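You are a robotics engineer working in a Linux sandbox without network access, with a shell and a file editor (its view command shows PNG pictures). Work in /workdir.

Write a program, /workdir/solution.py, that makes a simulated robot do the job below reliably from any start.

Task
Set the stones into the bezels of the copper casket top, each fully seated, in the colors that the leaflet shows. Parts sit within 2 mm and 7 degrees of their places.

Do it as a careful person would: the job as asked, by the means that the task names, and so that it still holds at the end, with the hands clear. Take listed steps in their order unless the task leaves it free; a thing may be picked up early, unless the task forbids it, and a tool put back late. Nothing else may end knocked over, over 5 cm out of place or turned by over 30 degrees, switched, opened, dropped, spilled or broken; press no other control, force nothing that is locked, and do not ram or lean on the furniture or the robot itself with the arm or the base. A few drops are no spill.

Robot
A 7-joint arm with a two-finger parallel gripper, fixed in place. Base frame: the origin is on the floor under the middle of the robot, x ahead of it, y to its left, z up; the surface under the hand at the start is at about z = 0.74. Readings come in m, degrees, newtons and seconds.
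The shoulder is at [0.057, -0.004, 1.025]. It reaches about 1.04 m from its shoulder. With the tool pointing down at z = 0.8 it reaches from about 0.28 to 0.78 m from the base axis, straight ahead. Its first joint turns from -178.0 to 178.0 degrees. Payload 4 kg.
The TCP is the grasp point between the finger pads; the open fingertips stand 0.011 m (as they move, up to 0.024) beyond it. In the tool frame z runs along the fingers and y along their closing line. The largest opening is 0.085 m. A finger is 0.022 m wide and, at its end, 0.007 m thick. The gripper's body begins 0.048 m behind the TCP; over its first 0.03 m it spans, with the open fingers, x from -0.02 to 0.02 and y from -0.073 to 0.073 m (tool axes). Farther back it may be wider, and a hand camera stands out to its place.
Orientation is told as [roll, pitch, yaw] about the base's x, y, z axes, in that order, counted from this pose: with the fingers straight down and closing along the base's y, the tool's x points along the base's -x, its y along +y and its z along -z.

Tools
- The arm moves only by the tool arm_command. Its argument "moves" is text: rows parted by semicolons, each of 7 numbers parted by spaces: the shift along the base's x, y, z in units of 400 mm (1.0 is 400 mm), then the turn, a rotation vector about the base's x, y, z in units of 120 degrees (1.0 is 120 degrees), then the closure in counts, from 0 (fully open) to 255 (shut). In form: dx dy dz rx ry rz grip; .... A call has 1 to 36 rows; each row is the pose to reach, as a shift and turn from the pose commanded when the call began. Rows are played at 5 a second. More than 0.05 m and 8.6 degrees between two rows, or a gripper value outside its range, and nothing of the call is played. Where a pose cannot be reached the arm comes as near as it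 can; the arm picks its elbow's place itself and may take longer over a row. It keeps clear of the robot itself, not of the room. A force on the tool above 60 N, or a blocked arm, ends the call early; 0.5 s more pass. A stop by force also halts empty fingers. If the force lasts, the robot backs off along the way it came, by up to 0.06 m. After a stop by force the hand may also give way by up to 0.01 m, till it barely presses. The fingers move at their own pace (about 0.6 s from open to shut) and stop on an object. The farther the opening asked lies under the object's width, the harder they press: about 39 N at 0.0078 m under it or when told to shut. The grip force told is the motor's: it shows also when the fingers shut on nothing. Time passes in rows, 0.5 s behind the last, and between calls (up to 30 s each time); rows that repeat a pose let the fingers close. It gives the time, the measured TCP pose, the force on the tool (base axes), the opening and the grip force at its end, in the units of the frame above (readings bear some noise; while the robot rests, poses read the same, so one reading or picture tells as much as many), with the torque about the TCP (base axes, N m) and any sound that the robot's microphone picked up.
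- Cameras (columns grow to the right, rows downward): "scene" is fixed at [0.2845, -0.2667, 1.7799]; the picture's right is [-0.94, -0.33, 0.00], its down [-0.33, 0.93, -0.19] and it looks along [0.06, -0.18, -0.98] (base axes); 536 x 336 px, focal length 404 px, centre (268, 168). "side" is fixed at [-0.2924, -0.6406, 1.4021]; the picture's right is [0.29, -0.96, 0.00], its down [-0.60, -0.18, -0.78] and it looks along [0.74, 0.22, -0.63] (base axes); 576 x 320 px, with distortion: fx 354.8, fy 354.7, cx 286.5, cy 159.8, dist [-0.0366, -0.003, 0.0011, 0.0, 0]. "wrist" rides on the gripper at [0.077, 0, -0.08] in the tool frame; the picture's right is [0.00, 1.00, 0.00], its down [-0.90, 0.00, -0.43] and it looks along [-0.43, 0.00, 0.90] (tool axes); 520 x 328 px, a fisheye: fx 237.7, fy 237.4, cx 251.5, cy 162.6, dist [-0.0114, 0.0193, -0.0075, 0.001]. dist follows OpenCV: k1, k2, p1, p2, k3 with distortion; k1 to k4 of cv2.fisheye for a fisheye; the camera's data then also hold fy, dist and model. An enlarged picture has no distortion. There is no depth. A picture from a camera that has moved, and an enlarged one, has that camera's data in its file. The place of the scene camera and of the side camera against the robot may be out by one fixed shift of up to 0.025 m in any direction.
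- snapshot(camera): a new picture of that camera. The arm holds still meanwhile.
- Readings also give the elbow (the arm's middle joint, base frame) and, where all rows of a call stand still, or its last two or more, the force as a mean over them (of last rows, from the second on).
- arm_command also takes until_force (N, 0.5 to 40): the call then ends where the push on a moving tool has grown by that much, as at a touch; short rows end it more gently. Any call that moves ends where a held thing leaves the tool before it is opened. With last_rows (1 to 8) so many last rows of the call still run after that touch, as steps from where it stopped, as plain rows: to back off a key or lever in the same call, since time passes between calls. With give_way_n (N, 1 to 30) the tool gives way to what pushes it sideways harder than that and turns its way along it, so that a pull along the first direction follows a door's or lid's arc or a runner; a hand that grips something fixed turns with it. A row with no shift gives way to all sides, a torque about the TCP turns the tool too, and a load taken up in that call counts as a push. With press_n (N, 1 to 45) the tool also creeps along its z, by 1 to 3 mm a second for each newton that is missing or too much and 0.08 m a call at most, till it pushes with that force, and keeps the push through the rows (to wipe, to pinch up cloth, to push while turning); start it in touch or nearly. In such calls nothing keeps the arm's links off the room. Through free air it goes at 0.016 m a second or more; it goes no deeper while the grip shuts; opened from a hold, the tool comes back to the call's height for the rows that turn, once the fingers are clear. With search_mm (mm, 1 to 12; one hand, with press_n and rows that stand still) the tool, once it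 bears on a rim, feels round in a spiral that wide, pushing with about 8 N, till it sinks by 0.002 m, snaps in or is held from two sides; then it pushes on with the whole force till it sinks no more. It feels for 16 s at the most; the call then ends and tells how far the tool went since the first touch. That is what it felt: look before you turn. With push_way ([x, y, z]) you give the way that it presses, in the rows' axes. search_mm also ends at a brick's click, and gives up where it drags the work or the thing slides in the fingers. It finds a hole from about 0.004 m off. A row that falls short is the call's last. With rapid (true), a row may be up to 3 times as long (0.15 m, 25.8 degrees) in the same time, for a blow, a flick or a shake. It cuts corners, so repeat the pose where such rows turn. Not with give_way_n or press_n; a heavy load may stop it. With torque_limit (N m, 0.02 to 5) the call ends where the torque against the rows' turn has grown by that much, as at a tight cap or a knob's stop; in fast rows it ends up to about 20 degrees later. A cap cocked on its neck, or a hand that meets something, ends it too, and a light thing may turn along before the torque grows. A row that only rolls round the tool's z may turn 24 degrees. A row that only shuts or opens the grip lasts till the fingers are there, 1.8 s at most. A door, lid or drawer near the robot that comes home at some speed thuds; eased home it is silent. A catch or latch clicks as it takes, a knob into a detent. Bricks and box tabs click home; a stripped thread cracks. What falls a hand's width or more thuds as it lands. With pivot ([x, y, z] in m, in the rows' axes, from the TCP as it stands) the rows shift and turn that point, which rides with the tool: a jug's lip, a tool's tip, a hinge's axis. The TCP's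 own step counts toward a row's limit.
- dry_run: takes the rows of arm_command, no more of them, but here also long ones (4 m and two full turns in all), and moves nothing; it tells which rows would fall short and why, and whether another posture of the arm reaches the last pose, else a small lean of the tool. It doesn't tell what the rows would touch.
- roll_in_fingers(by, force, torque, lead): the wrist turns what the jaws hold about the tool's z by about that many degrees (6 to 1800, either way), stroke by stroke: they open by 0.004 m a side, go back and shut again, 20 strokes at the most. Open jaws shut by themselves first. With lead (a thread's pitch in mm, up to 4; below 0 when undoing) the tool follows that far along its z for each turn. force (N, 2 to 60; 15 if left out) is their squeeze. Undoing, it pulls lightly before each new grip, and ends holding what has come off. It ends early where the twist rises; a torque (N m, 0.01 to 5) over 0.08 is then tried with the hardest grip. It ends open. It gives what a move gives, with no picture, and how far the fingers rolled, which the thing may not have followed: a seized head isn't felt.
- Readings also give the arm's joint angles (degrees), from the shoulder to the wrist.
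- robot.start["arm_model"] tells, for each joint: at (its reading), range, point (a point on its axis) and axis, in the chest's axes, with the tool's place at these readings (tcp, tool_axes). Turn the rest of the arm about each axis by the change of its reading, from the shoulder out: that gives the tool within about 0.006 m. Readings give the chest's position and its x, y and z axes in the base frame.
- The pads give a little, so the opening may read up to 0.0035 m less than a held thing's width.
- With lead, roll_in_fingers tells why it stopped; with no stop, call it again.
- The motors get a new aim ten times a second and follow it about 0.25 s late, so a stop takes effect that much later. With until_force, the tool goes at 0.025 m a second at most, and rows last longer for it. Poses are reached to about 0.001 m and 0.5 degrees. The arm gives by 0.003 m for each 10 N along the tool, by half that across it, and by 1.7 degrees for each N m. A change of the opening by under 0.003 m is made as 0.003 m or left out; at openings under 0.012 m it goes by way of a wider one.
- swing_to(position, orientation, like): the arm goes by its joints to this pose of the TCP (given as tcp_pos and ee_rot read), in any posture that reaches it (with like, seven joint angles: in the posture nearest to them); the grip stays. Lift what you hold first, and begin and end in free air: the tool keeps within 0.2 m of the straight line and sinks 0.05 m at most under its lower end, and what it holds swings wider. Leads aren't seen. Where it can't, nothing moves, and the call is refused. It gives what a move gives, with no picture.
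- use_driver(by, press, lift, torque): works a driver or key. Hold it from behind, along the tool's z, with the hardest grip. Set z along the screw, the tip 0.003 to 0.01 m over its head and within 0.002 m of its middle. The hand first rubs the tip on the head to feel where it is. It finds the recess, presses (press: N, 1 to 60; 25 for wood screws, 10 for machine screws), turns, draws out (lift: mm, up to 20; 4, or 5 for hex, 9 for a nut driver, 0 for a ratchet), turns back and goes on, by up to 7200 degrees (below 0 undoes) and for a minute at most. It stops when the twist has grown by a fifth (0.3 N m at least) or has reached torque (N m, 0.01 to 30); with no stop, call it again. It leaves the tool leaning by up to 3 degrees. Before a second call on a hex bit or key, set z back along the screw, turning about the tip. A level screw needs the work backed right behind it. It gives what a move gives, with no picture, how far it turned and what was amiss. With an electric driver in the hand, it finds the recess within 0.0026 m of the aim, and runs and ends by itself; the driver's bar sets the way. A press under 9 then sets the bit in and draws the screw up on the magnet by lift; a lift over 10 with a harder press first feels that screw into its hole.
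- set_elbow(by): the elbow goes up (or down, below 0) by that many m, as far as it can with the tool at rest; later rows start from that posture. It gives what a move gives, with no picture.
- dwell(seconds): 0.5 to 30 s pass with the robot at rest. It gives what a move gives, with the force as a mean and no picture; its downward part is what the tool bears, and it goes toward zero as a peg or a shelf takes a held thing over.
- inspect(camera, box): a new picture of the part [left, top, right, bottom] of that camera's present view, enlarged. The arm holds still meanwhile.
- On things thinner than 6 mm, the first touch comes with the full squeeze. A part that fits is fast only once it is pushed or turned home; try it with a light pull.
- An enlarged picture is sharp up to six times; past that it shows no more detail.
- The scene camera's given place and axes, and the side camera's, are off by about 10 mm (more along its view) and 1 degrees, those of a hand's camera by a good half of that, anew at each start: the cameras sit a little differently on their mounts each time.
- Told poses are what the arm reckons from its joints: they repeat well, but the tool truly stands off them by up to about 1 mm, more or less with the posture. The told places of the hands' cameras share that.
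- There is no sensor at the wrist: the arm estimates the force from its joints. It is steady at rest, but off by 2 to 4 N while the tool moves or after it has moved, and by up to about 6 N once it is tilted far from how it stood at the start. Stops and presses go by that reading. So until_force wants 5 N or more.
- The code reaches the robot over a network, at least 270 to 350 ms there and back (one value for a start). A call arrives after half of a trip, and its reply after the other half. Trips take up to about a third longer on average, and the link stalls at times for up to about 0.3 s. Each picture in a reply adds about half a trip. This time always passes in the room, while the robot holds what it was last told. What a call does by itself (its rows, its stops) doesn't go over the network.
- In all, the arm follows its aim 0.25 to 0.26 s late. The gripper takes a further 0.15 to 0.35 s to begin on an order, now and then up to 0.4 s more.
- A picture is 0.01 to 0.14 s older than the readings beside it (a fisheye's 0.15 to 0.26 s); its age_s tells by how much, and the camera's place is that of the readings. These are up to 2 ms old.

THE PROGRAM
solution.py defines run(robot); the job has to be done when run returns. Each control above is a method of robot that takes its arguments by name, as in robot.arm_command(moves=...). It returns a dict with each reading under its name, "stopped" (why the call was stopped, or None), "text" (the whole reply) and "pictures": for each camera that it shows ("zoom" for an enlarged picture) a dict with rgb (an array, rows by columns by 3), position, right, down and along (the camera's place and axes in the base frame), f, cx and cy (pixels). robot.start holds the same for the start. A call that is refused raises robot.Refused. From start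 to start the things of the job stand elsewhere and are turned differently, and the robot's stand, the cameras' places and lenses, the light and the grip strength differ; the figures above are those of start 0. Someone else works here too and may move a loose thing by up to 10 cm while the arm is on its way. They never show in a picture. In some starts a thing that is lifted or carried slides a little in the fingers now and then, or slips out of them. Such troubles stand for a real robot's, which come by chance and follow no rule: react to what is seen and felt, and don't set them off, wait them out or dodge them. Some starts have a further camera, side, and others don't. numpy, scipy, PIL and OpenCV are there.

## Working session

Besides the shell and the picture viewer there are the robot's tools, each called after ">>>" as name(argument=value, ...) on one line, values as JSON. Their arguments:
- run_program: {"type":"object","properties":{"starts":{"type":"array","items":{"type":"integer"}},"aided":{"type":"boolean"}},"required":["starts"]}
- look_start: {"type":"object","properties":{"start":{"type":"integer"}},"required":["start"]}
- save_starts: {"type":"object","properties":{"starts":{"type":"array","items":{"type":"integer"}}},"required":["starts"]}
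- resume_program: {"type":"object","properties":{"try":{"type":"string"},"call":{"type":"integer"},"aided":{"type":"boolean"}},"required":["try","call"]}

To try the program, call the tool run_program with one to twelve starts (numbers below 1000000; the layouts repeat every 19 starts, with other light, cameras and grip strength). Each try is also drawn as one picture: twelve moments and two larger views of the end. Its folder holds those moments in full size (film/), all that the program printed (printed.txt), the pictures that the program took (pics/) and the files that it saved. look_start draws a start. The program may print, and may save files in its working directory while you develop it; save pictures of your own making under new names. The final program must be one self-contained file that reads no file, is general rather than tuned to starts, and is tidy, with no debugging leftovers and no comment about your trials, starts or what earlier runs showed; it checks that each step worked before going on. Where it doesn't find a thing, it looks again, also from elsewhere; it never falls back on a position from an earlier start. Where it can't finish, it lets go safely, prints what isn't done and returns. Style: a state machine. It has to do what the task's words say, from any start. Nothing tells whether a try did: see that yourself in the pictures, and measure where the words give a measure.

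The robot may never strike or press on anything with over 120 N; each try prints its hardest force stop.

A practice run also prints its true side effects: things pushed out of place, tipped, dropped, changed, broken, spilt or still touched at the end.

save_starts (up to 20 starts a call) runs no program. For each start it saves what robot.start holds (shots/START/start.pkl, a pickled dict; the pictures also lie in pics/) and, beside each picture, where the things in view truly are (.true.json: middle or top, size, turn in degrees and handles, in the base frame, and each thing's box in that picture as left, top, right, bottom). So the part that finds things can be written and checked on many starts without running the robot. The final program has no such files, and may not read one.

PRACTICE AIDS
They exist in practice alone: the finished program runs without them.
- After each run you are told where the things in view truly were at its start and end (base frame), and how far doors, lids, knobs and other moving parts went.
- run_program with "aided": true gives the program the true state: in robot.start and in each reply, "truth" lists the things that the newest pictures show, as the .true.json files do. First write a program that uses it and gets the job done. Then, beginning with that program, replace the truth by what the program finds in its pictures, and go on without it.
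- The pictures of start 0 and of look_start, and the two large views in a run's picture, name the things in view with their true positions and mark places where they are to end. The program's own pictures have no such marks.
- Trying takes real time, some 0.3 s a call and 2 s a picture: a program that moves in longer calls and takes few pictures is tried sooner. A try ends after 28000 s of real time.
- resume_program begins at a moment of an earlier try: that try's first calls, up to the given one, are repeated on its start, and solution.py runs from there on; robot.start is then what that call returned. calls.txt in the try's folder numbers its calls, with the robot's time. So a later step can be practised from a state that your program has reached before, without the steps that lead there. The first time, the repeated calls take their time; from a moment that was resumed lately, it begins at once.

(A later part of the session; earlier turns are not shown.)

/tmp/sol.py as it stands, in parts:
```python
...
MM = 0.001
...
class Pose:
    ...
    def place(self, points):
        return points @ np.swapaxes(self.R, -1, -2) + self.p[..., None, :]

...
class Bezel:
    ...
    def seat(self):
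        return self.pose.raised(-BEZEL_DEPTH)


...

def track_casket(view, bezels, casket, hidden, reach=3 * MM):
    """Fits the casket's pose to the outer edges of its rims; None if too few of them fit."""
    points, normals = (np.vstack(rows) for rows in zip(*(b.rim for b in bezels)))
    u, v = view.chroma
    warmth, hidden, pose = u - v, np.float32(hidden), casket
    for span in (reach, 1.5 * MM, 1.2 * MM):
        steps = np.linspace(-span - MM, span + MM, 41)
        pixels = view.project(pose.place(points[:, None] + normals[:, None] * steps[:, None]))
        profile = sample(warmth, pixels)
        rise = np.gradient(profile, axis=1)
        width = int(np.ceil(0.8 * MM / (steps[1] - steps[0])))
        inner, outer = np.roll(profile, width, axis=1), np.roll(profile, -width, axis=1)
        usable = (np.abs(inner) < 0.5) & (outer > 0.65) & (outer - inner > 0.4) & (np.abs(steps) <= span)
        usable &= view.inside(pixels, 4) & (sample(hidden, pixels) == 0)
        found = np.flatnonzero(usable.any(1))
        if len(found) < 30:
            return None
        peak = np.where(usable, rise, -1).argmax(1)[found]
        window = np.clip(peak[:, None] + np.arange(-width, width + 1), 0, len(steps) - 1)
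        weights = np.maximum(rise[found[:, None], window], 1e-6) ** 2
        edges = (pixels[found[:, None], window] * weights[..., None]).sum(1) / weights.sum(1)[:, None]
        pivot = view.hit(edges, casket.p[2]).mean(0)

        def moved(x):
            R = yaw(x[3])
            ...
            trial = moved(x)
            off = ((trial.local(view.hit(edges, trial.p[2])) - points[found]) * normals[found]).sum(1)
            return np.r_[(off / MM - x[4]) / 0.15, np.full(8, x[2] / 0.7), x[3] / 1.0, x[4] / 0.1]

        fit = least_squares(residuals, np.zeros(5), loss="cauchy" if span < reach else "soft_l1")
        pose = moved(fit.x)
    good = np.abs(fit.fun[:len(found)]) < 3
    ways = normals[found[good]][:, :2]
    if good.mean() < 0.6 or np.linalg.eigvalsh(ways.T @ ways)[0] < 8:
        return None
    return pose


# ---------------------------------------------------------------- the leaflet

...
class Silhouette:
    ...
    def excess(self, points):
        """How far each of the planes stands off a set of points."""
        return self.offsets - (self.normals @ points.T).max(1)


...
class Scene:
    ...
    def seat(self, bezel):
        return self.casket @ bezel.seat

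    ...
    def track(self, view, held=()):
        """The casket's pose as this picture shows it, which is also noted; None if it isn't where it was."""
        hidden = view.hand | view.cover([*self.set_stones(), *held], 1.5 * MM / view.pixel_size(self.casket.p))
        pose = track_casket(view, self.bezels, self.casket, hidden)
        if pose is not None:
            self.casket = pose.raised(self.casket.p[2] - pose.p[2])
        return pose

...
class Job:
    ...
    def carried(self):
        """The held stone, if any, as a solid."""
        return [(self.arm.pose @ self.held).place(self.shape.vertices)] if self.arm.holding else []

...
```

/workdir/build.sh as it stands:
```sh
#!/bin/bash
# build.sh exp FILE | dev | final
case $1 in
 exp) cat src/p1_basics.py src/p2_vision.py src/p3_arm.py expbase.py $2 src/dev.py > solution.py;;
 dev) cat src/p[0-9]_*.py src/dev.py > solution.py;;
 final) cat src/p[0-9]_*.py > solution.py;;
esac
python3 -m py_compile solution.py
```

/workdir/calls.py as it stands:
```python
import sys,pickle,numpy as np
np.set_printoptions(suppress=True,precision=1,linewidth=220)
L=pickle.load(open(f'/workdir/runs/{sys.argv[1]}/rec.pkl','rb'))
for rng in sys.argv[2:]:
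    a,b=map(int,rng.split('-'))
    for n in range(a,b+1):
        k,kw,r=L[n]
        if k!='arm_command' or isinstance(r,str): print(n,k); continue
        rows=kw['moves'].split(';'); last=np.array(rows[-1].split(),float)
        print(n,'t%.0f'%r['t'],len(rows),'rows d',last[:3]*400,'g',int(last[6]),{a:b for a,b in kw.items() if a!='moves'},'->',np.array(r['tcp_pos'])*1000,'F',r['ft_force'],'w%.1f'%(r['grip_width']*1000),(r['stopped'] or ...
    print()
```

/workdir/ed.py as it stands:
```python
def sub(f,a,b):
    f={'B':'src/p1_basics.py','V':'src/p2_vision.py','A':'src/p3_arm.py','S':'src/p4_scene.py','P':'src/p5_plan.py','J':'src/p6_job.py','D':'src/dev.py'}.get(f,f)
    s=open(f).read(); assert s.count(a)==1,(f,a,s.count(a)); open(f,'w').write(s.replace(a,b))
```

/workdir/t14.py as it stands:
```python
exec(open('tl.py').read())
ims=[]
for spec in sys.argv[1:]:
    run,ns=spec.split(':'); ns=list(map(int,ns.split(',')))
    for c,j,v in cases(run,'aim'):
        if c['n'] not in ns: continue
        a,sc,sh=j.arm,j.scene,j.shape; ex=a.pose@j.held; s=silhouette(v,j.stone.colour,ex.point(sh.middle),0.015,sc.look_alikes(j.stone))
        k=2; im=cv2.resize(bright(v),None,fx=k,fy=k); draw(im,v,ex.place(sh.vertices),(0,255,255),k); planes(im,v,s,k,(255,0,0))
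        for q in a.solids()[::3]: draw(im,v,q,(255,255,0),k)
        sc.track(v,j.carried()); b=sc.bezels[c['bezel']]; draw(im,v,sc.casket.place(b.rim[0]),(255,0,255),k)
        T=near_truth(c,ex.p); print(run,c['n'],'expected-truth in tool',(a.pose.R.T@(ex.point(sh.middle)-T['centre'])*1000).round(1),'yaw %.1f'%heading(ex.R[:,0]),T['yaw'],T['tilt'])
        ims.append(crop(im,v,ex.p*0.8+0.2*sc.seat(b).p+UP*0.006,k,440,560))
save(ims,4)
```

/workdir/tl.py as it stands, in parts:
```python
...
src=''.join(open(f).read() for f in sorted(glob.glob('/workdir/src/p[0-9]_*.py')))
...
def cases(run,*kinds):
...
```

View /workdir/v/a.png

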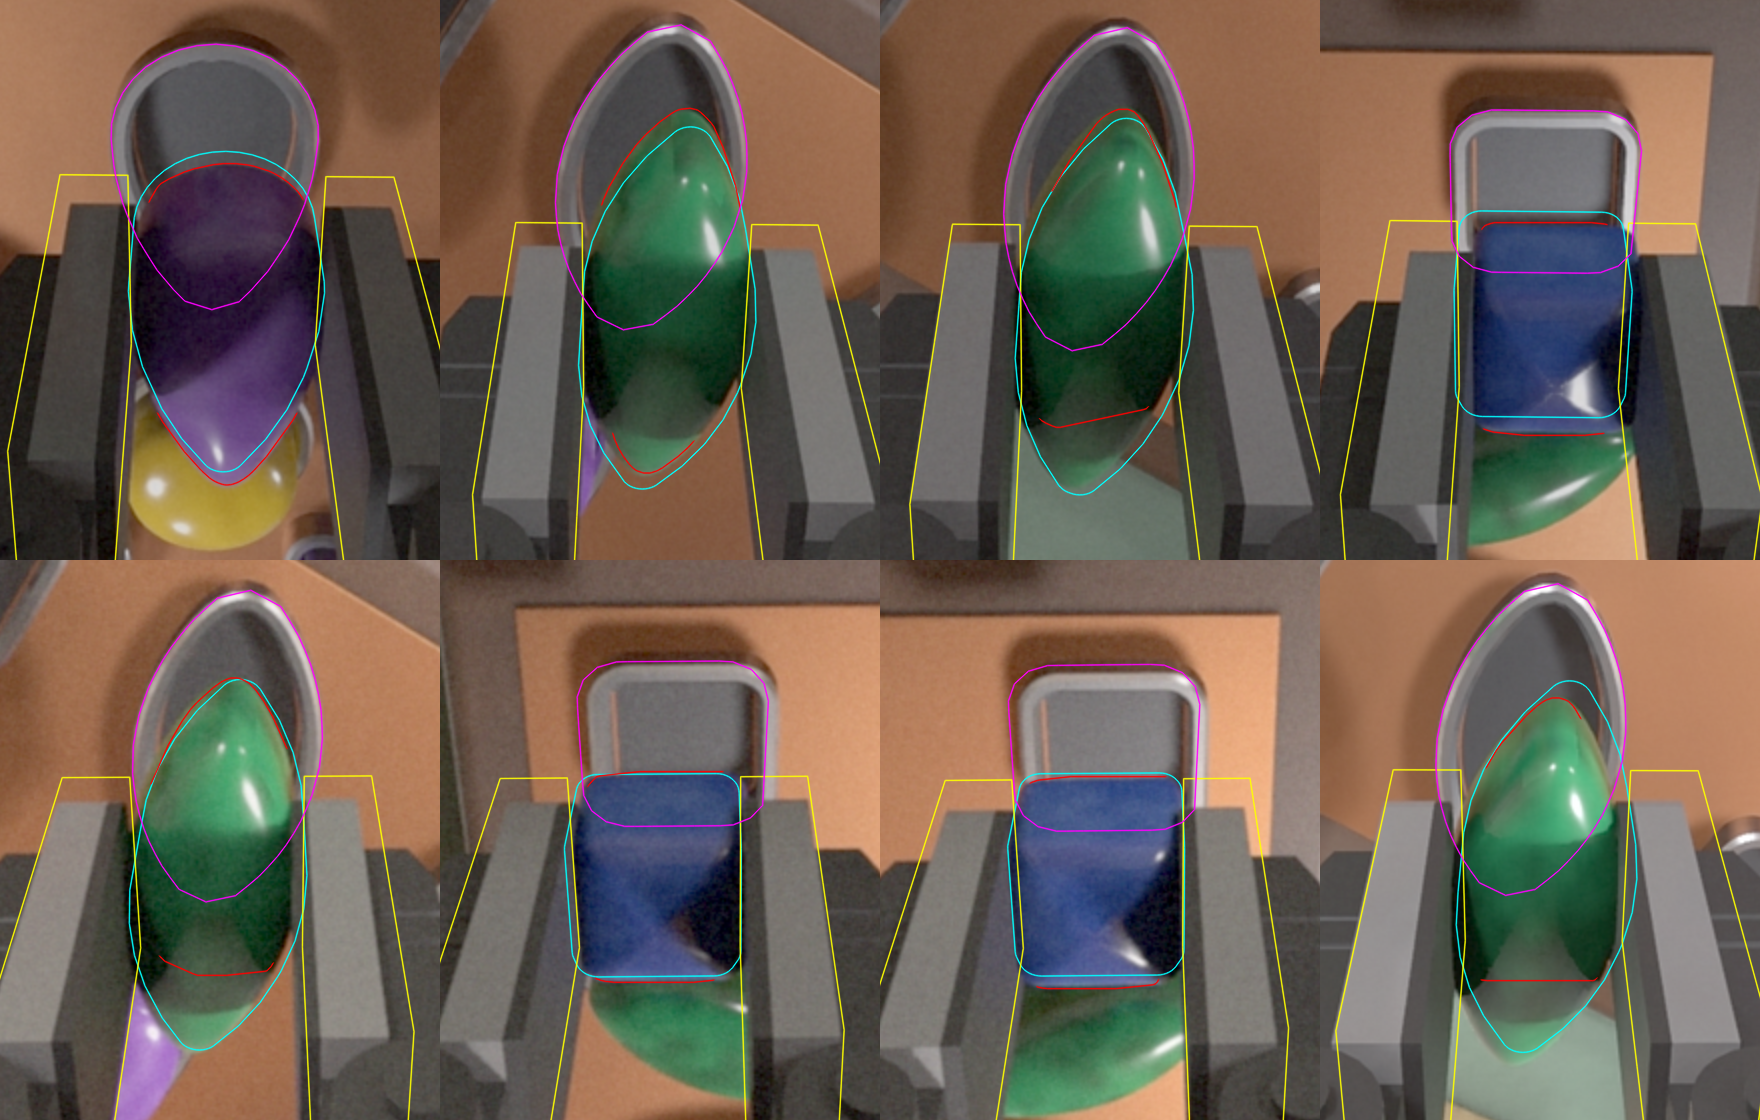

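```bash
cd /workdir && python3 - <<'E'
from ed import sub
sub('V',"(0.45, 0.25, 0.1), (0.1, 0.2, 0.4), tool)\n    if np.percentile(seen.excess(expected.place(shape.vertices)), 85) > 1.2 * MM:","(0.55, 0.3, 0.1), (0.1, 0.2, 0.5), tool)\n    if np.percentile(seen.excess(expected.place(shape.vertices)), 85) > 2.3 * MM:")
E
cat > t15.py <<'E'
exec(open('tl.py').read())
s=src[src.index('def track_casket'):src.index('# ---------------------------------------------------------------- the leaflet')]
exec(s.replace("        if len(found) < 30:\n            return None","        INFO.append(len(found))\n        if len(found)<8: return None").replace("    if good.mean() < 0.6 or np.linalg.eigvalsh(ways.T @ ways)[0] < 8:\n        return None","    INFO.extend([round(good.mean(),2),round(np.linalg.eigvalsh(ways.T @ ways)[0],1)])"))
for run in sys.argv[1:]:
    for c,j,v in cases(run,'aim','release'):
        INFO=[]; sc=j.scene; b=sc.bezels[c['bezel']]; before=sc.seat(b).p; p=sc.track(v,j.carried())
        if min(INFO[:3])<45 or len(INFO)<5 or INFO[4]<12 or INFO[3]<0.75: print(run,c['n'],c['kind'],c['bezel'],INFO,p and ((p@b.seat).p-before)*1000)
E
python3 t15.py 015_start37 015_start31 009_start5 > /tmp/o1 & python3 t15.py 015_start13 015_start35 009_start7 009_start10 > /tmp/o2; wait; cat /tmp/o1 /tmp/o2; sed -n '/^35[0-9] /,/^41[0-9] /p' runs/015_start37/log.txt | grep "aim\|insert" | cut -c1-150
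```

```text
015_start37 358 aim 11 [27, 27, 27, np.float64(1.0), np.float64(12.1)] [-0.237 -1.198  0.022]
015_start37 364 aim 11 [25, 23, 23, np.float64(1.0), np.float64(8.0)] [-0.806 -0.086  0.032]
015_start37 365 aim 11 [44, 44, 43, np.float64(0.93), np.float64(16.1)] [-0.04  -0.032  0.286]
015_start37 370 release 11 [23, 32, 34, np.float64(1.0), np.float64(15.3)] [-0.349 -0.044  0.022]
015_start37 401 aim 10 [27, 26, 26, np.float64(1.0), np.float64(11.1)] [-0.935 -0.995  0.018]
015_start37 407 aim 10 [23, 23, 23, np.float64(1.0), np.float64(8.1)] [-0.088  0.737 -0.009]
015_start37 408 aim 10 [64, 66, 64, np.float64(0.92), np.float64(10.4)] [-0.244  0.24  -0.066]
015_start37 413 release 10 [40, 43, 43, np.float64(0.98), np.float64(18.3)] [ 0.124  0.306 -0.187]
015_start31 331 release 11 [44, 49, 49, np.float64(0.98), np.float64(19.1)] [ 0.523 -0.154 -0.251]
015_start31 368 aim 10 [35, 35, 35, np.float64(1.0), np.float64(16.1)] [-1.551  0.469 -0.397]
015_start31 374 release 10 [41, 43, 42, np.float64(0.98), np.float64(17.2)] [1.04  0.273 0.032]
009_start5 503 aim 13 [31, 34, 34, np.float64(1.0), np.float64(12.3)] [ 1.735 -1.245  0.098]
009_start5 508 aim 13 [24, 25, 25, np.float64(1.0), np.float64(5.7)] [-0.095 -0.262 -0.172]
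009_start5 513 aim 13 [35, 38, 38, np.float64(1.0), np.float64(14.4)] [0.903 0.255 0.013]
009_start5 582 aim 11 [31, 30, 30, np.float64(1.0), np.float64(14.0)] [-1.27  -0.266 -0.249]
009_start5 587 release 11 [44, 45, 44, np.float64(0.98), np.float64(18.4)] [-0.091 -0.552 -0.247]
009_start5 600 aim 10 [26, 23, 23, np.float64(1.0), np.float64(8.1)] [-2.34   2.706 -0.013]
009_start5 605 aim 10 [23, 22, 22, np.float64(1.0), np.float64(7.1)] [-1.401  0.719 -0.021]
009_start5 610 aim 10 [23, 22, 22, np.float64(1.0), np.float64(7.1)] [-1.338  0.365 -0.02 ]
009_start5 628 aim 10 [45, 44, 44, np.float64(1.0), np.float64(16.3)] [-1.777  0.53  -0.212]
009_start5 633 release 10 [38, 38, 38, np.float64(0.92), np.float64(15.7)] [ 0.623  0.178 -0.141]
009_start5 652 aim 12 [39, 40, 40, np.float64(1.0), np.float64(18.7)] [ 0.236 -0.059 -0.156]
015_start13 487 aim 11 [31, 37, 38, np.float64(1.0), np.float64(15.3)] [ 0.567 -0.515  0.016]
015_start13 492 release 11 [39, 39, 40, np.float64(0.95), np.float64(16.1)] [-0.055 -0.172 -0.2  ]
015_start13 582 aim 10 [27, 27, 27, np.float64(0.96), np.float64(12.1)] [-0.585  0.159 -0.003]
015_start13 588 release 10 [38, 43, 41, np.float64(0.98), np.float64(18.1)] [ 0.65   0.015 -0.141]
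015_start35 302 aim 10 [44, 52, 51, np.float64(0.86), np.float64(12.0)] [-1.514 -0.349  0.064]
015_start35 355 aim 11 [38, 41, 41, np.float64(0.76), np.float64(12.2)] [-2.017 -0.659  0.149]
015_start35 360 release 11 [41, 43, 42, np.float64(0.81), np.float64(13.4)] [-0.448 -0.582  0.076]
009_start7 329 aim 11 [45, 44, 44, np.float64(1.0), np.float64(14.5)] [-0.394  0.897  0.669]
009_start7 346 aim 13 [42, 43, 43, np.float64(0.98), np.float64(17.0)] [ 0.272  0.002 -0.064]
009_start7 365 aim 10 [39, 42, 42, np.float64(1.0), np.float64(17.5)] [ 1.945  1.548 -0.094]
009_start7 370 release 10 [21, 26, 28, np.float64(0.96), np.float64(9.2)] [-0.147 -0.104 -0.059]
009_start10 291 aim 12 [38, 41, 41, np.float64(1.0), np.float64(16.9)] [ 0.394  1.267 -0.874]
009_start10 296 aim 12 [29, 31, 31, np.float64(1.0), np.float64(9.5)] [-0.254 -0.094 -0.804]
009_start10 301 aim 12 [32, 35, 34, np.float64(1.0), np.float64(16.0)] [-0.122  1.136 -0.526]
009_start10 318 aim 13 [41, 40, 41, np.float64(1.0), np.float64(19.2)] [ 0.155  0.497 -0.753]
009_start10 323 aim 13 [23, 23, 24, np.float64(1.0), np.float64(8.2)] [ 0.156 -0.118 -0.023]
009_start10 328 aim 13 [30, 30, 30, np.float64(1.0), np.float64(14.8)] [-0.07   0.921 -0.091]
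358 632 aim>insert dheld [-0.   0.4 -0. ] [ 0.  -0.  -0.3] casket [598.6 -76.6] -92.6 out0.33 adj1.02 NOTRACK
360 641 insert>aim err [ 0.1 -0.1 17. ] F [-2.4, -1.9, 0.2] se2.28
364 641 aim>insert dheld [-0.1 -0.5 -0. ] [ 0.  -0.  -0.3] casket [598.5 -76.6] -92.7 out0.41 adj1.92 NOTRACK
366 647 insert>release err [-0.9 -0.3 -0.4] F [-0.3, -2.3, 0.9] 
382 674 aim>insert dheld [0.3 0.  0. ] [ 0.  -0.  -0.2] casket [597.1 -75.3] -92.3 out0.39 adj0.66
383 681 insert>release err [-0.4  0.  -0.2] F [-0.4, -1.5, 0.9] 
401 710 aim>insert dheld [-0.5 -0.1 -0. ] [ 0.   0.  -0.3] casket [596.9 -77.4] -92.3 out0.95 adj1.99 NOTRACK
403 718 insert>aim err [ 0.3  0.2 17.2] F [-1.9, -2.3, 1.5] se2.18
407 718 aim>insert dheld [ 0.2 -0.1 -0. ] [ 0.  -0.  -0.4] casket [596.8 -77.1] -92.4 out0.26 adj1.54 NOTRACK
409 724 insert>release err [-0.2  0.3 -0.2] F [-1.6, -2.7, 1.6] 
```

```bash
cd /workdir && python3 - <<'E'
from ed import sub
sub('V',"        if len(found) < 30:","        if len(found) < 18:")
sub('V',"np.full(8, x[2] / 0.7), x[3] / 1.0, x[4] / 0.1]","np.tile([x[2] / 0.7, x[3] / 0.45], 8), x[4] / 0.1]")
sub('V',"    if good.mean() < 0.6 or np.linalg.eigvalsh(ways.T @ ways)[0] < 8:","    if good.mean() < 0.6 or good.sum() < 17 or np.linalg.eigvalsh(ways.T @ ways)[0] < 5:")
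E
sed -n '/^8[0-9] /,/^10[0-9] /p;/^171 /,/^19[0-9] /p' runs/015_start35/log.txt | cut -c1-190; python3 calls.py 015_start35 90-100; sed -n '/^28[0-9] /,/^29[0-9] /p' runs/015_start31/log.txt | cut -c1-190;  python3 calls.py 015_start31 285-290
```

```text
81 139 aim>insert dheld [ 0.3  0.2 -0.1] [-0.  -0.2  0.2] casket [ 374.9 -393.8] 131.9 out0.46 adj0.69
82 145 insert>release err [ 0.3 -0.6 -0.2] F [1.4, -0.7, -1.3] 
84 148 release>choose filled True T[pur d[ 0.9 -0.9  1.7] yaw -66 tilt 0] se0.49
87 148 choose>look purple [ 295. -681.  759.] r0.72 setbacks 0 
87 155 look>plan tilt 0 yaw -34.1 [ 293.4 -681.5  758.6] T[pur d[ 0.4 -0.5  1.6] yaw -34 tilt 0] fit(0.45,1.94)
91 155 plan>approach c2.9 w20 firm 1 pick -8,-0/37 -> bezel3 -7,0/53 tilt 0 drop 21.1 
92 160 approach>grasp tilt 0 yaw -33.8 [ 293.7 -681.5  758.6] T[pur d[ 0.7 -0.5  1.6] yaw -34 tilt 0] adj0.48
95 169 grasp>choose w 28.1 f 0 
100 169 choose>look purple [ 194. -629.  759.] r0.64 setbacks 0 
171 295 choose>look purple [ 296. -683.  759.] r0.72 setbacks 1 
171 298 look>survey  
173 312 survey>choose --bbggggprr boards 2 spots 202 
183 312 choose>look purple [ 263. -588.  759.] r0.62 setbacks 0 
183 321 look>plan tilt 0 yaw -46.9 [ 260.7 -586.9  758.6] T[pur d[0.7 0.1 1.6] yaw -47 tilt 0] fit(0.39,1.76)
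187 321 plan>approach c1.2 w20 firm 1 pick 0,-0/24 -> bezel1 -0,0/-81 tilt 0 drop 21.1 
188 326 approach>grasp tilt 0 yaw -46.7 [ 260.8 -587.2  758.7] T[pur d[ 0.8 -0.2  1.7] yaw -47 tilt 0] adj0.50
190 331 grasp>carry w 20.3 f 27 
90 inspect
91 dry_run
92 dry_run
93 t160 10 rows d [ 33.7 -95.1  14.1] g 171 {} -> [ 292.3 -680.6  816.9] F [1.2, -0.6, 0.7] w28.1 
94 inspect
95 t162 1 rows d [  1.2  -0.7 -10.4] g 171 {} -> [ 293.5 -680.7  805.4] F [-0.5, -1.3, -1.3] w28.1 
96 t164 5 rows d [  2.7  -2.4 -23.7] g 171 {'until_force': 7.0} -> [ 296.4 -682.8  781.7] F [1.1, -2.4, 0.2] w28.1 
97 t166 2 rows d [0. 0. 0.] g 255 {} -> [ 296.5 -682.9  781.9] F [1.7, -1.8, 0.0] w0.0 
98 t167 2 rows d [0. 0. 0.] g 171 {} -> [ 296.5 -683.6  782.2] F [1.0, 0.0, -0.6] w28.1 
99 t169 3 rows d [-3.7  2.5 34.7] g 171 {} -> [ 292.3 -680.3  816.5] F [-0.3, -1.5, -2.2] w28.1 
100 t171 5 rows d [-151.   104.8   50. ] g 75 {} -> [ 141.8 -575.5  867.6] F [0.8, -1.9, -1.8] w60.1 

282 482 aim>insert dheld [-1.   0.1  0. ] [-0.   0.2  0.7] casket [ 355.4 -494.9] -130.8 out0.62 adj1.20
283 488 insert>release err [-0.1 -0.7 -0.6] F [-1.1, 2.7, 7.6] 
285 491 release>choose filled True T[gre d[-0.5  0.2  1. ] yaw 25 tilt 0] se1.70
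288 501 press>choose  
291 501 choose>look red [ 155. -728.  758.] r0.73 setbacks 0 
285 t490 2 rows d [-0.1 -0.7  5.4] g 178 {} -> [ 277.  -550.1  791.8] F [0.4, -0.1, -1.4] w26.0 
286 t491 3 rows d [ 0.  0. 35.] g 178 {} -> [ 276.6 -550.   826.5] F [0.2, -0.3, -0.8] w26.0 
287 inspect
288 t495 13 rows d [-0.1  0.2 -4.4] g 255 {} -> [ 276.9 -550.2  822.4] F [0.0, -0.2, -1.0] w0.0  J [-78.1, 51.8, -19.3, 70.8, 17.3, 60.0, -11.4]
289 t500 19 rows d [ -0.4   0.4 -27.3] g 255 {'until_force': 8.0} -> [ 276.4 -550.1  801.5] F [0.2, -0.1, -1.2] w0.0 stopped in row 19: the force on the tool changed by as much  J [-77.9, 53.4, -18.5, 71.7, 17.5, 57.6, -11.4]
290 t501 3 rows d [ 0.  0. 30.] g 255 {} -> [ 276.4 -550.2  831.6] F [1.6, -0.2, -1.5] w0.0 
```

```bash
cd /workdir && ./build.sh dev
python3 t2.py 13 0 | cut -c1-200 | head -8
```

```text
yellow r0.57 180 [0 0.7s c22.8 w24 pick 30,0/-69 put -60,0/3 r0.63 tilt 90 drop 1.1] [0 0.7s c14.1 w24 pick 8,0/3 put -60,-0/3 r0.64 tilt 23 drop 1.1] [0 0.4s c1.6 w24 pick -0,-0/93 SET]
purple r0.75 180 [0 0.3s c24.3 w20 pick -60,-0/-58 put 30,0/34 r0.40 tilt 90 drop 1.8] [0 0.5s c16.4 w17 pick 7,-0/-55 put -0,50/-109 r0.35 tilt 40 drop 7.2] [0 0.2s c1.6 w20 pick 0,-0/-84 SET]
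green r0.61 180 [0 0.6s c25.5 w18 pick 30,0/123 put -60,0/5 r0.61 tilt 90 drop 1.1] [0 0.4s c16.4 w17 pick -8,0/-86 put 0,-50/-9 r0.63 tilt 40 drop 7.2] [0 0.2s c1.7 w18 pick 0,-0/13 SET]
green r0.69 90 [0 0.6s c19.0 w17 pick -7,0/62 put -0,-50/-15 r0.35 tilt 40 drop 7.2] [0 0.2s c1.7 w18 pick 0,-0/6 SET]
blue r0.67 90 [0 0.6s c17.2 w17 pick 7,-0/89 put 0,-50/29 r0.37 tilt 40 drop 7.2] [0 0.3s c1.6 w18 pick -0,0/110 SET]
red r0.65 90 [0 0.7s c15.6 w18 pick 22,0/83 put -60,0/3 r0.63 tilt 8 drop 1.2] [0 0.3s c1.6 w18 pick -0,-0/3 SET]
purple r0.42 90 [0 0.7s c17.4 w17 pick -0,0/59 put 0,50/-67 r0.35 tilt 40 drop 6.6] [0 0.3s c1.6 w20 pick -0,-0/94 SET]
purple r0.79 90 [0 0.2s c30.8 w32 pick -52,-0/-64 put -52,-0/5 r0.62 tilt 90 drop 1.1] [0 0.6s c16.5 w17 pick 7,-0/-40 put 0,-50/-85 r0.61 tilt 40 drop 7.2] [0 0.3s c1.6 w20 pick 0,0/-110 SET]
```

>>> run_program(starts=[21,22,23,27,33,36], aided=true)

```text
start 21: the program ran to its end; ended at 622 s after 362 calls; force stops 0; side effects: none; picture: runs/016_start21/film.png
truly, at the start (base frame, m): copper casket top middle [0.344, -0.473, 0.753], turned -132.0 degrees; yellow round cabochon middle [0.601, -0.383, 0.757], turned -53.0 degrees; purple teardrop cabochon middle [0.613, -0.246, 0.757], turned 17.0 degrees; purple teardrop cabochon middle [0.24, -0.751, 0.757], turned 4.0 degrees; purple teardrop cabochon middle [0.429, -0.298, 0.757], turned 10.0 degrees; purple teardrop cabochon middle [0.12, -0.716, 0.757], turned 33.0 degrees; purple teardrop cabochon middle [0.093, -0.474, 0.748], turned 68.0 degrees; green leaf cabochon middle [0.047, -0.644, 0.749], turned 30.0 degrees; green leaf cabochon middle [0.41, -0.143, 0.748], turned 139.0 degrees; green leaf cabochon middle [0.512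, -0.336, 0.757], turned 7.0 degrees; green leaf cabochon middle [0.21, -0.702, 0.757], turned -99.0 degrees; red square cabochon middle [0.56, -0.304, 0.757], turned 163.0 degrees; blue square cabochon middle [0.356, -0.24, 0.748], turned -26.0 degrees; red square cabochon middle [0.135, -0.773, 0.757], turned 72.0 degrees; blue square cabochon middle [0.571, -0.45, 0.757], turned 157.0 degrees; cabochon board middle [0.56, -0.316, 0.744], turned -136.0 degrees
truly, at the end (base frame, m): copper casket top middle [0.344, -0.473, 0.753], turned -132.0 degrees; yellow round cabochon middle [0.345, -0.474, 0.769], turned 175.0 degrees; purple teardrop cabochon middle [0.383, -0.453, 0.769], turned 30.0 degrees; purple teardrop cabochon middle [0.336, -0.431, 0.769], turned 102.0 degrees; purple teardrop cabochon middle [0.377, -0.504, 0.769], turned -42.0 degrees; purple teardrop cabochon middle [0.327, -0.514, 0.769], turned -114.0 degrees; purple teardrop cabochon middle [0.3, -0.469, 0.769], turned 174.0 degrees; green leaf cabochon middle [0.264, -0.526, 0.769], turned -157.0 degrees; green leaf cabochon middle [0.425, -0.422, 0.769], turned -157.0 degrees; green leaf cabochon middle [0.3, -0.559, 0.769], turned -108.0 degrees; green leaf cabochon middle [0.39, -0.39, 0.769], turned -107.0 degrees; red square cabochon middle [0.362, -0.357, 0.769], turned -133.0 degrees; blue square cabochon middle [0.46, -0.447, 0.769], turned -43.0 degrees; red square cabochon middle [0.23, -0.502, 0.769], turned 137.0 degrees; blue square cabochon middle [0.327, -0.591, 0.769], turned -133.0 degrees; black square cabochon middle [0.177, -0.593, 0.757], turned -23.0 degrees

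start 22: the program ran to its end; ended at 1393 s after 824 calls; force stops 0; side effects: none; picture: runs/016_start22/film.png
truly, at the start (base frame, m): copper casket top middle [0.421, -0.487, 0.753], turned -135.0 degrees; yellow round cabochon middle [0.547, -0.337, 0.753], turned 100.0 degrees; purple teardrop cabochon middle [0.666, -0.369, 0.757], turned -104.0 degrees; purple teardrop cabochon middle [0.328, -0.642, 0.757], turned -127.0 degrees; purple teardrop cabochon middle [0.493, -0.221, 0.748], turned -175.0 degrees; purple teardrop cabochon middle [0.236, -0.625, 0.757], turned 129.0 degrees; purple teardrop cabochon middle [0.144, -0.517, 0.748], turned -114.0 degrees; green leaf cabochon middle [0.123, -0.716, 0.754], turned 11.0 degrees; green leaf cabochon middle [0.559, -0.093, 0.748], turned -17.0 degrees; green leaf cabochon middle [0.642, -0.214, 0.757], turned -21.0 degrees; green leaf cabochon middle [0.23, -0.718, 0.757], turned 180.0 degrees; red square cabochon middle [0.754, -0.32, 0.757], turned -49.0 degrees; blue square cabochon middle [0.52, -0.128, 0.748], turned -163.0 degrees; red square cabochon middle [0.191, -0.758, 0.757], turned -111.0 degrees; blue square cabochon middle [0.603, -0.29, 0.757], turned 173.0 degrees; black square cabochon middle [0.256, -0.595, 0.757], turned -26.0 degrees
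truly, at the end (base frame, m): copper casket top middle [0.421, -0.487, 0.753], turned -135.0 degrees; yellow round cabochon middle [0.422, -0.488, 0.769], turned -3.0 degrees; purple teardrop cabochon middle [0.415, -0.444, 0.769], turned 98.0 degrees; purple teardrop cabochon middle [0.461, -0.469, 0.769], turned 28.0 degrees; purple teardrop cabochon middle [0.379, -0.481, 0.769], turned 171.0 degrees; purple teardrop cabochon middle [0.402, -0.527, 0.769], turned -118.0 degrees; purple teardrop cabochon middle [0.453, -0.52, 0.769], turned -45.0 degrees; green leaf cabochon middle [0.372, -0.571, 0.769], turned 70.0 degrees; green leaf cabochon middle [0.471, -0.406, 0.769], turned -110.0 degrees; green leaf cabochon middle [0.505, -0.44, 0.769], turned 20.0 degrees; green leaf cabochon middle [0.23, -0.721, 0.757], turned -180.0 degrees; red square cabochon middle [0.445, -0.373, 0.769], turned -135.0 degrees; blue square cabochon middle [0.538, -0.467, 0.769], turned 134.0 degrees; red square cabochon middle [0.306, -0.51, 0.769], turned 45.0 degrees; blue square cabochon middle [0.398, -0.605, 0.769], turned 134.0 degrees; black square cabochon middle [0.257, -0.593, 0.757], turned -29.0 degrees
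Not done: no green stone is seated in a leaf bezel.

start 23: the program ran to its end; ended at 1776 s after 1020 calls; force stops 0; side effects: none; picture: runs/016_start23/film.png
truly, at the start (base frame, m): copper casket top middle [0.482, -0.396, 0.753], turned -135.0 degrees; yellow round cabochon middle [0.691, -0.195, 0.757], turned -111.0 degrees; purple teardrop cabochon middle [0.752, -0.137, 0.757], turned -106.0 degrees; purple teardrop cabochon middle [0.342, -0.59, 0.757], turned 41.0 degrees; purple teardrop cabochon middle [0.543, -0.037, 0.748], turned -14.0 degrees; purple teardrop cabochon middle [0.312, -0.705, 0.757], turned -30.0 degrees; purple teardrop cabochon middle [0.163, -0.462, 0.748], turned 26.0 degrees; green leaf cabochon middle [0.198, -0.414, 0.748], turned -158.0 degrees; green leaf cabochon middle [0.51, -0.138, 0.748], turned 39.0 degrees; green leaf cabochon middle [0.803, -0.238, 0.757], turned -118.0 degrees; green leaf cabochon middle [0.267, -0.675, 0.757], turned 138.0 degrees; red square cabochon middle [0.77, -0.197, 0.757], turned -56.0 degrees; blue square cabochon middle [0.629, -0.168, 0.757], turned -148.0 degrees; red square cabochon middle [0.403, -0.53, 0.749], turned 69.0 degrees; blue square cabochon middle [0.701, -0.349, 0.757], turned -86.0 degrees; cabochon board middle [0.71, -0.221, 0.744], turned -133.0 degrees
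truly, at the end (base frame, m): copper casket top middle [0.482, -0.397, 0.753], turned -135.0 degrees; yellow round cabochon middle [0.691, -0.195, 0.757], turned -111.0 degrees; purple teardrop cabochon middle [0.439, -0.391, 0.769], turned 172.0 degrees; purple teardrop cabochon middle [0.342, -0.59, 0.757], turned 41.0 degrees; purple teardrop cabochon middle [0.522, -0.378, 0.769], turned 27.0 degrees; purple teardrop cabochon middle [0.476, -0.354, 0.769], turned 100.0 degrees; purple teardrop cabochon middle [0.515, -0.429, 0.769], turned -44.0 degrees; green leaf cabochon middle [0.566, -0.349, 0.769], turned 21.0 degrees; green leaf cabochon middle [0.435, -0.48, 0.769], turned -110.0 degrees; green leaf cabochon middle [0.401, -0.447, 0.769], turned -159.0 degrees; green leaf cabochon middle [0.267, -0.675, 0.757], turned 138.0 degrees; red square cabochon middle [0.368, -0.421, 0.769], turned -135.0 degrees; blue square cabochon middle [0.461, -0.514, 0.769], turned 46.0 degrees; red square cabochon middle [0.505, -0.282, 0.769], turned 135.0 degrees; blue square cabochon middle [0.599, -0.374, 0.769], turned 136.0 degrees; black square cabochon middle [0.319, -0.523, 0.757], turned -23.0 degrees
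Not done: no yellow stone is seated in a round bezel.
Not done: no purple stone is seated in a teardrop bezel.
Not done: no green stone is seated in a leaf bezel.

start 27: the program ran to its end; ended at 1630 s after 905 calls; force stops 0; side effects: none; picture: runs/016_start27/film.png
truly, at the start (base frame, m): copper casket top middle [0.43, -0.397, 0.753], turned 140.0 degrees; yellow round cabochon middle [0.704, -0.317, 0.757], turned 74.0 degrees; purple teardrop cabochon middle [0.582, -0.226, 0.757], turned -18.0 degrees; purple teardrop cabochon middle [0.202, -0.66, 0.757], turned 122.0 degrees; purple teardrop cabochon middle [0.557, -0.177, 0.757], turned 20.0 degrees; purple teardrop cabochon middle [0.231, -0.614, 0.757], turned 41.0 degrees; purple teardrop cabochon middle [0.124, -0.428, 0.748], turned -162.0 degrees; green leaf cabochon middle [0.116, -0.549, 0.748], turned -54.0 degrees; green leaf cabochon middle [0.372, -0.103, 0.748], turned 88.0 degrees; green leaf cabochon middle [0.658, -0.232, 0.757], turned -40.0 degrees; green leaf cabochon middle [0.306, -0.518, 0.756], turned -118.0 degrees; red square cabochon middle [0.534, -0.307, 0.749], turned -143.0 degrees; blue square cabochon middle [0.512, -0.059, 0.748], turned 33.0 degrees; red square cabochon middle [0.313, -0.653, 0.757], turned 92.0 degrees; blue square cabochon middle [0.592, -0.364, 0.748], turned -128.0 degrees
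truly, at the end (base frame, m): copper casket top middle [0.43, -0.397, 0.753], turned 140.0 degrees; yellow round cabochon middle [0.706, -0.318, 0.757], turned 74.0 degrees; purple teardrop cabochon middle [0.432, -0.355, 0.769], turned 86.0 degrees; purple teardrop cabochon middle [0.388, -0.382, 0.769], turned 159.0 degrees; purple teardrop cabochon middle [0.472, -0.388, 0.769], turned 15.0 degrees; purple teardrop cabochon middle [0.401, -0.432, 0.769], turned -130.0 degrees; purple teardrop cabochon middle [0.453, -0.436, 0.769], turned -57.0 degrees; green leaf cabochon middle [0.485, -0.477, 0.769], turned -65.0 degrees; green leaf cabochon middle [0.373, -0.321, 0.769], turned 115.0 degrees; green leaf cabochon middle [0.659, -0.233, 0.757], turned -40.0 degrees; green leaf cabochon middle [0.306, -0.518, 0.756], turned -117.0 degrees; red square cabochon middle [0.547, -0.411, 0.769], turned -40.0 degrees; blue square cabochon middle [0.312, -0.386, 0.769], turned -39.0 degrees; red square cabochon middle [0.313, -0.653, 0.757], turned 92.0 degrees; blue square cabochon middle [0.462, -0.512, 0.769], turned -40.0 degrees; black square cabochon middle [0.248, -0.523, 0.757], turned -23.0 degrees
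Not done: no yellow stone is seated in a round bezel.
Not done: no green stone is seated in a leaf bezel.
Not done: no green stone is seated in a leaf bezel.
Not done: no red stone is seated in a square bezel.

start 33: the program ran to its end; ended at 948 s after 535 calls; force stops 0; side effects: none; picture: runs/016_start33/film.png
truly, at the start (base frame, m): copper casket top middle [0.442, -0.352, 0.753], turned -136.0 degrees; yellow round cabochon middle [0.655, -0.271, 0.757], turned 30.0 degrees; purple teardrop cabochon middle [0.691, -0.193, 0.757], turned 33.0 degrees; purple teardrop cabochon middle [0.313, -0.558, 0.757], turned -38.0 degrees; purple teardrop cabochon middle [0.495, -0.161, 0.748], turned -143.0 degrees; purple teardrop cabochon middle [0.296, -0.739, 0.755], turned 114.0 degrees; purple teardrop cabochon middle [0.166, -0.545, 0.755], turned -29.0 degrees; green leaf cabochon middle [0.237, -0.442, 0.748], turned 131.0 degrees; green leaf cabochon middle [0.484, -0.092, 0.748], turned -165.0 degrees; green leaf cabochon middle [0.727, -0.291, 0.757], turned 180.0 degrees; green leaf cabochon middle [0.327, -0.653, 0.757], turned -46.0 degrees; red square cabochon middle [0.771, -0.141, 0.749], turned -48.0 degrees; blue square cabochon middle [0.51, -0.027, 0.748], turned 125.0 degrees; red square cabochon middle [0.173, -0.648, 0.749], turned 41.0 degrees; blue square cabochon middle [0.75, -0.242, 0.757], turned 37.0 degrees; cabochon board middle [0.669, -0.207, 0.744], turned -140.0 degrees
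truly, at the end (base frame, m): copper casket top middle [0.442, -0.352, 0.753], turned -136.0 degrees; yellow round cabochon middle [0.443, -0.353, 0.769], turned -42.0 degrees; purple teardrop cabochon middle [0.482, -0.334, 0.769], turned 27.0 degrees; purple teardrop cabochon middle [0.474, -0.385, 0.769], turned -46.0 degrees; purple teardrop cabochon middle [0.399, -0.345, 0.769], turned 171.0 degrees; purple teardrop cabochon middle [0.422, -0.392, 0.769], turned -117.0 degrees; purple teardrop cabochon middle [0.437, -0.31, 0.769], turned 98.0 degrees; green leaf cabochon middle [0.526, -0.305, 0.769], turned -160.0 degrees; green leaf cabochon middle [0.493, -0.271, 0.769], turned 69.0 degrees; green leaf cabochon middle [0.36, -0.4, 0.769], turned -160.0 degrees; green leaf cabochon middle [0.393, -0.435, 0.769], turned -110.0 degrees; red square cabochon middle [0.467, -0.237, 0.769], turned -46.0 degrees; blue square cabochon middle [0.419, -0.468, 0.769], turned 43.0 degrees; red square cabochon middle [0.327, -0.374, 0.769], turned -46.0 degrees; blue square cabochon middle [0.559, -0.332, 0.769], turned 44.0 degrees; black square cabochon middle [0.283, -0.487, 0.757], turned -23.0 degrees

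start 36: the program ran to its end; ended at 623 s after 357 calls; force stops 0; side effects: none; picture: runs/016_start36/film.png
truly, at the start (base frame, m): copper casket top middle [0.402, -0.367, 0.753], turned -135.0 degrees; yellow round cabochon middle [0.714, -0.28, 0.757], turned -130.0 degrees; purple teardrop cabochon middle [0.554, -0.253, 0.757], turned 144.0 degrees; purple teardrop cabochon middle [0.204, -0.68, 0.757], turned 21.0 degrees; purple teardrop cabochon middle [0.576, -0.17, 0.757], turned -51.0 degrees; purple teardrop cabochon middle [0.245, -0.648, 0.757], turned 12.0 degrees; purple teardrop cabochon middle [0.18, -0.45, 0.748], turned -174.0 degrees; green leaf cabochon middle [0.1, -0.478, 0.748], turned -33.0 degrees; green leaf cabochon middle [0.54, -0.122, 0.748], turned -135.0 degrees; green leaf cabochon middle [0.696, -0.168, 0.757], turned -141.0 degrees; green leaf cabochon middle [0.383, -0.579, 0.749], turned 147.0 degrees; red square cabochon middle [0.669, -0.306, 0.757], turned -6.0 degrees; blue square cabochon middle [0.451, -0.083, 0.748], turned -7.0 degrees; red square cabochon middle [0.313, -0.658, 0.757], turned 117.0 degrees; blue square cabochon middle [0.716, -0.219, 0.757], turned 104.0 degrees; cabochon board middle [0.634, -0.238, 0.744], turned -135.0 degrees
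truly, at the end (base frame, m): copper casket top middle [0.4, -0.365, 0.753], turned -136.0 degrees; yellow round cabochon middle [0.401, -0.366, 0.769], turned -171.0 degrees; purple teardrop cabochon middle [0.395, -0.322, 0.769], turned 98.0 degrees; purple teardrop cabochon middle [0.441, -0.346, 0.769], turned 26.0 degrees; purple teardrop cabochon middle [0.432, -0.397, 0.769], turned -46.0 degrees; purple teardrop cabochon middle [0.381, -0.405, 0.769], turned -118.0 degrees; purple teardrop cabochon middle [0.358, -0.358, 0.769], turned 171.0 degrees; green leaf cabochon middle [0.317, -0.413, 0.769], turned 19.0 degrees; green leaf cabochon middle [0.351, -0.447, 0.769], turned 70.0 degrees; green leaf cabochon middle [0.451, -0.284, 0.769], turned 69.0 degrees; green leaf cabochon middle [0.485, -0.318, 0.769], turned -161.0 degrees; red square cabochon middle [0.285, -0.386, 0.769], turned -46.0 degrees; blue square cabochon middle [0.517, -0.344, 0.769], turned 44.0 degrees; red square cabochon middle [0.426, -0.25, 0.769], turned -136.0 degrees; blue square cabochon middle [0.377, -0.481, 0.769], turned 134.0 degrees; black square cabochon middle [0.248, -0.523, 0.757], turned -23.0 degrees
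```

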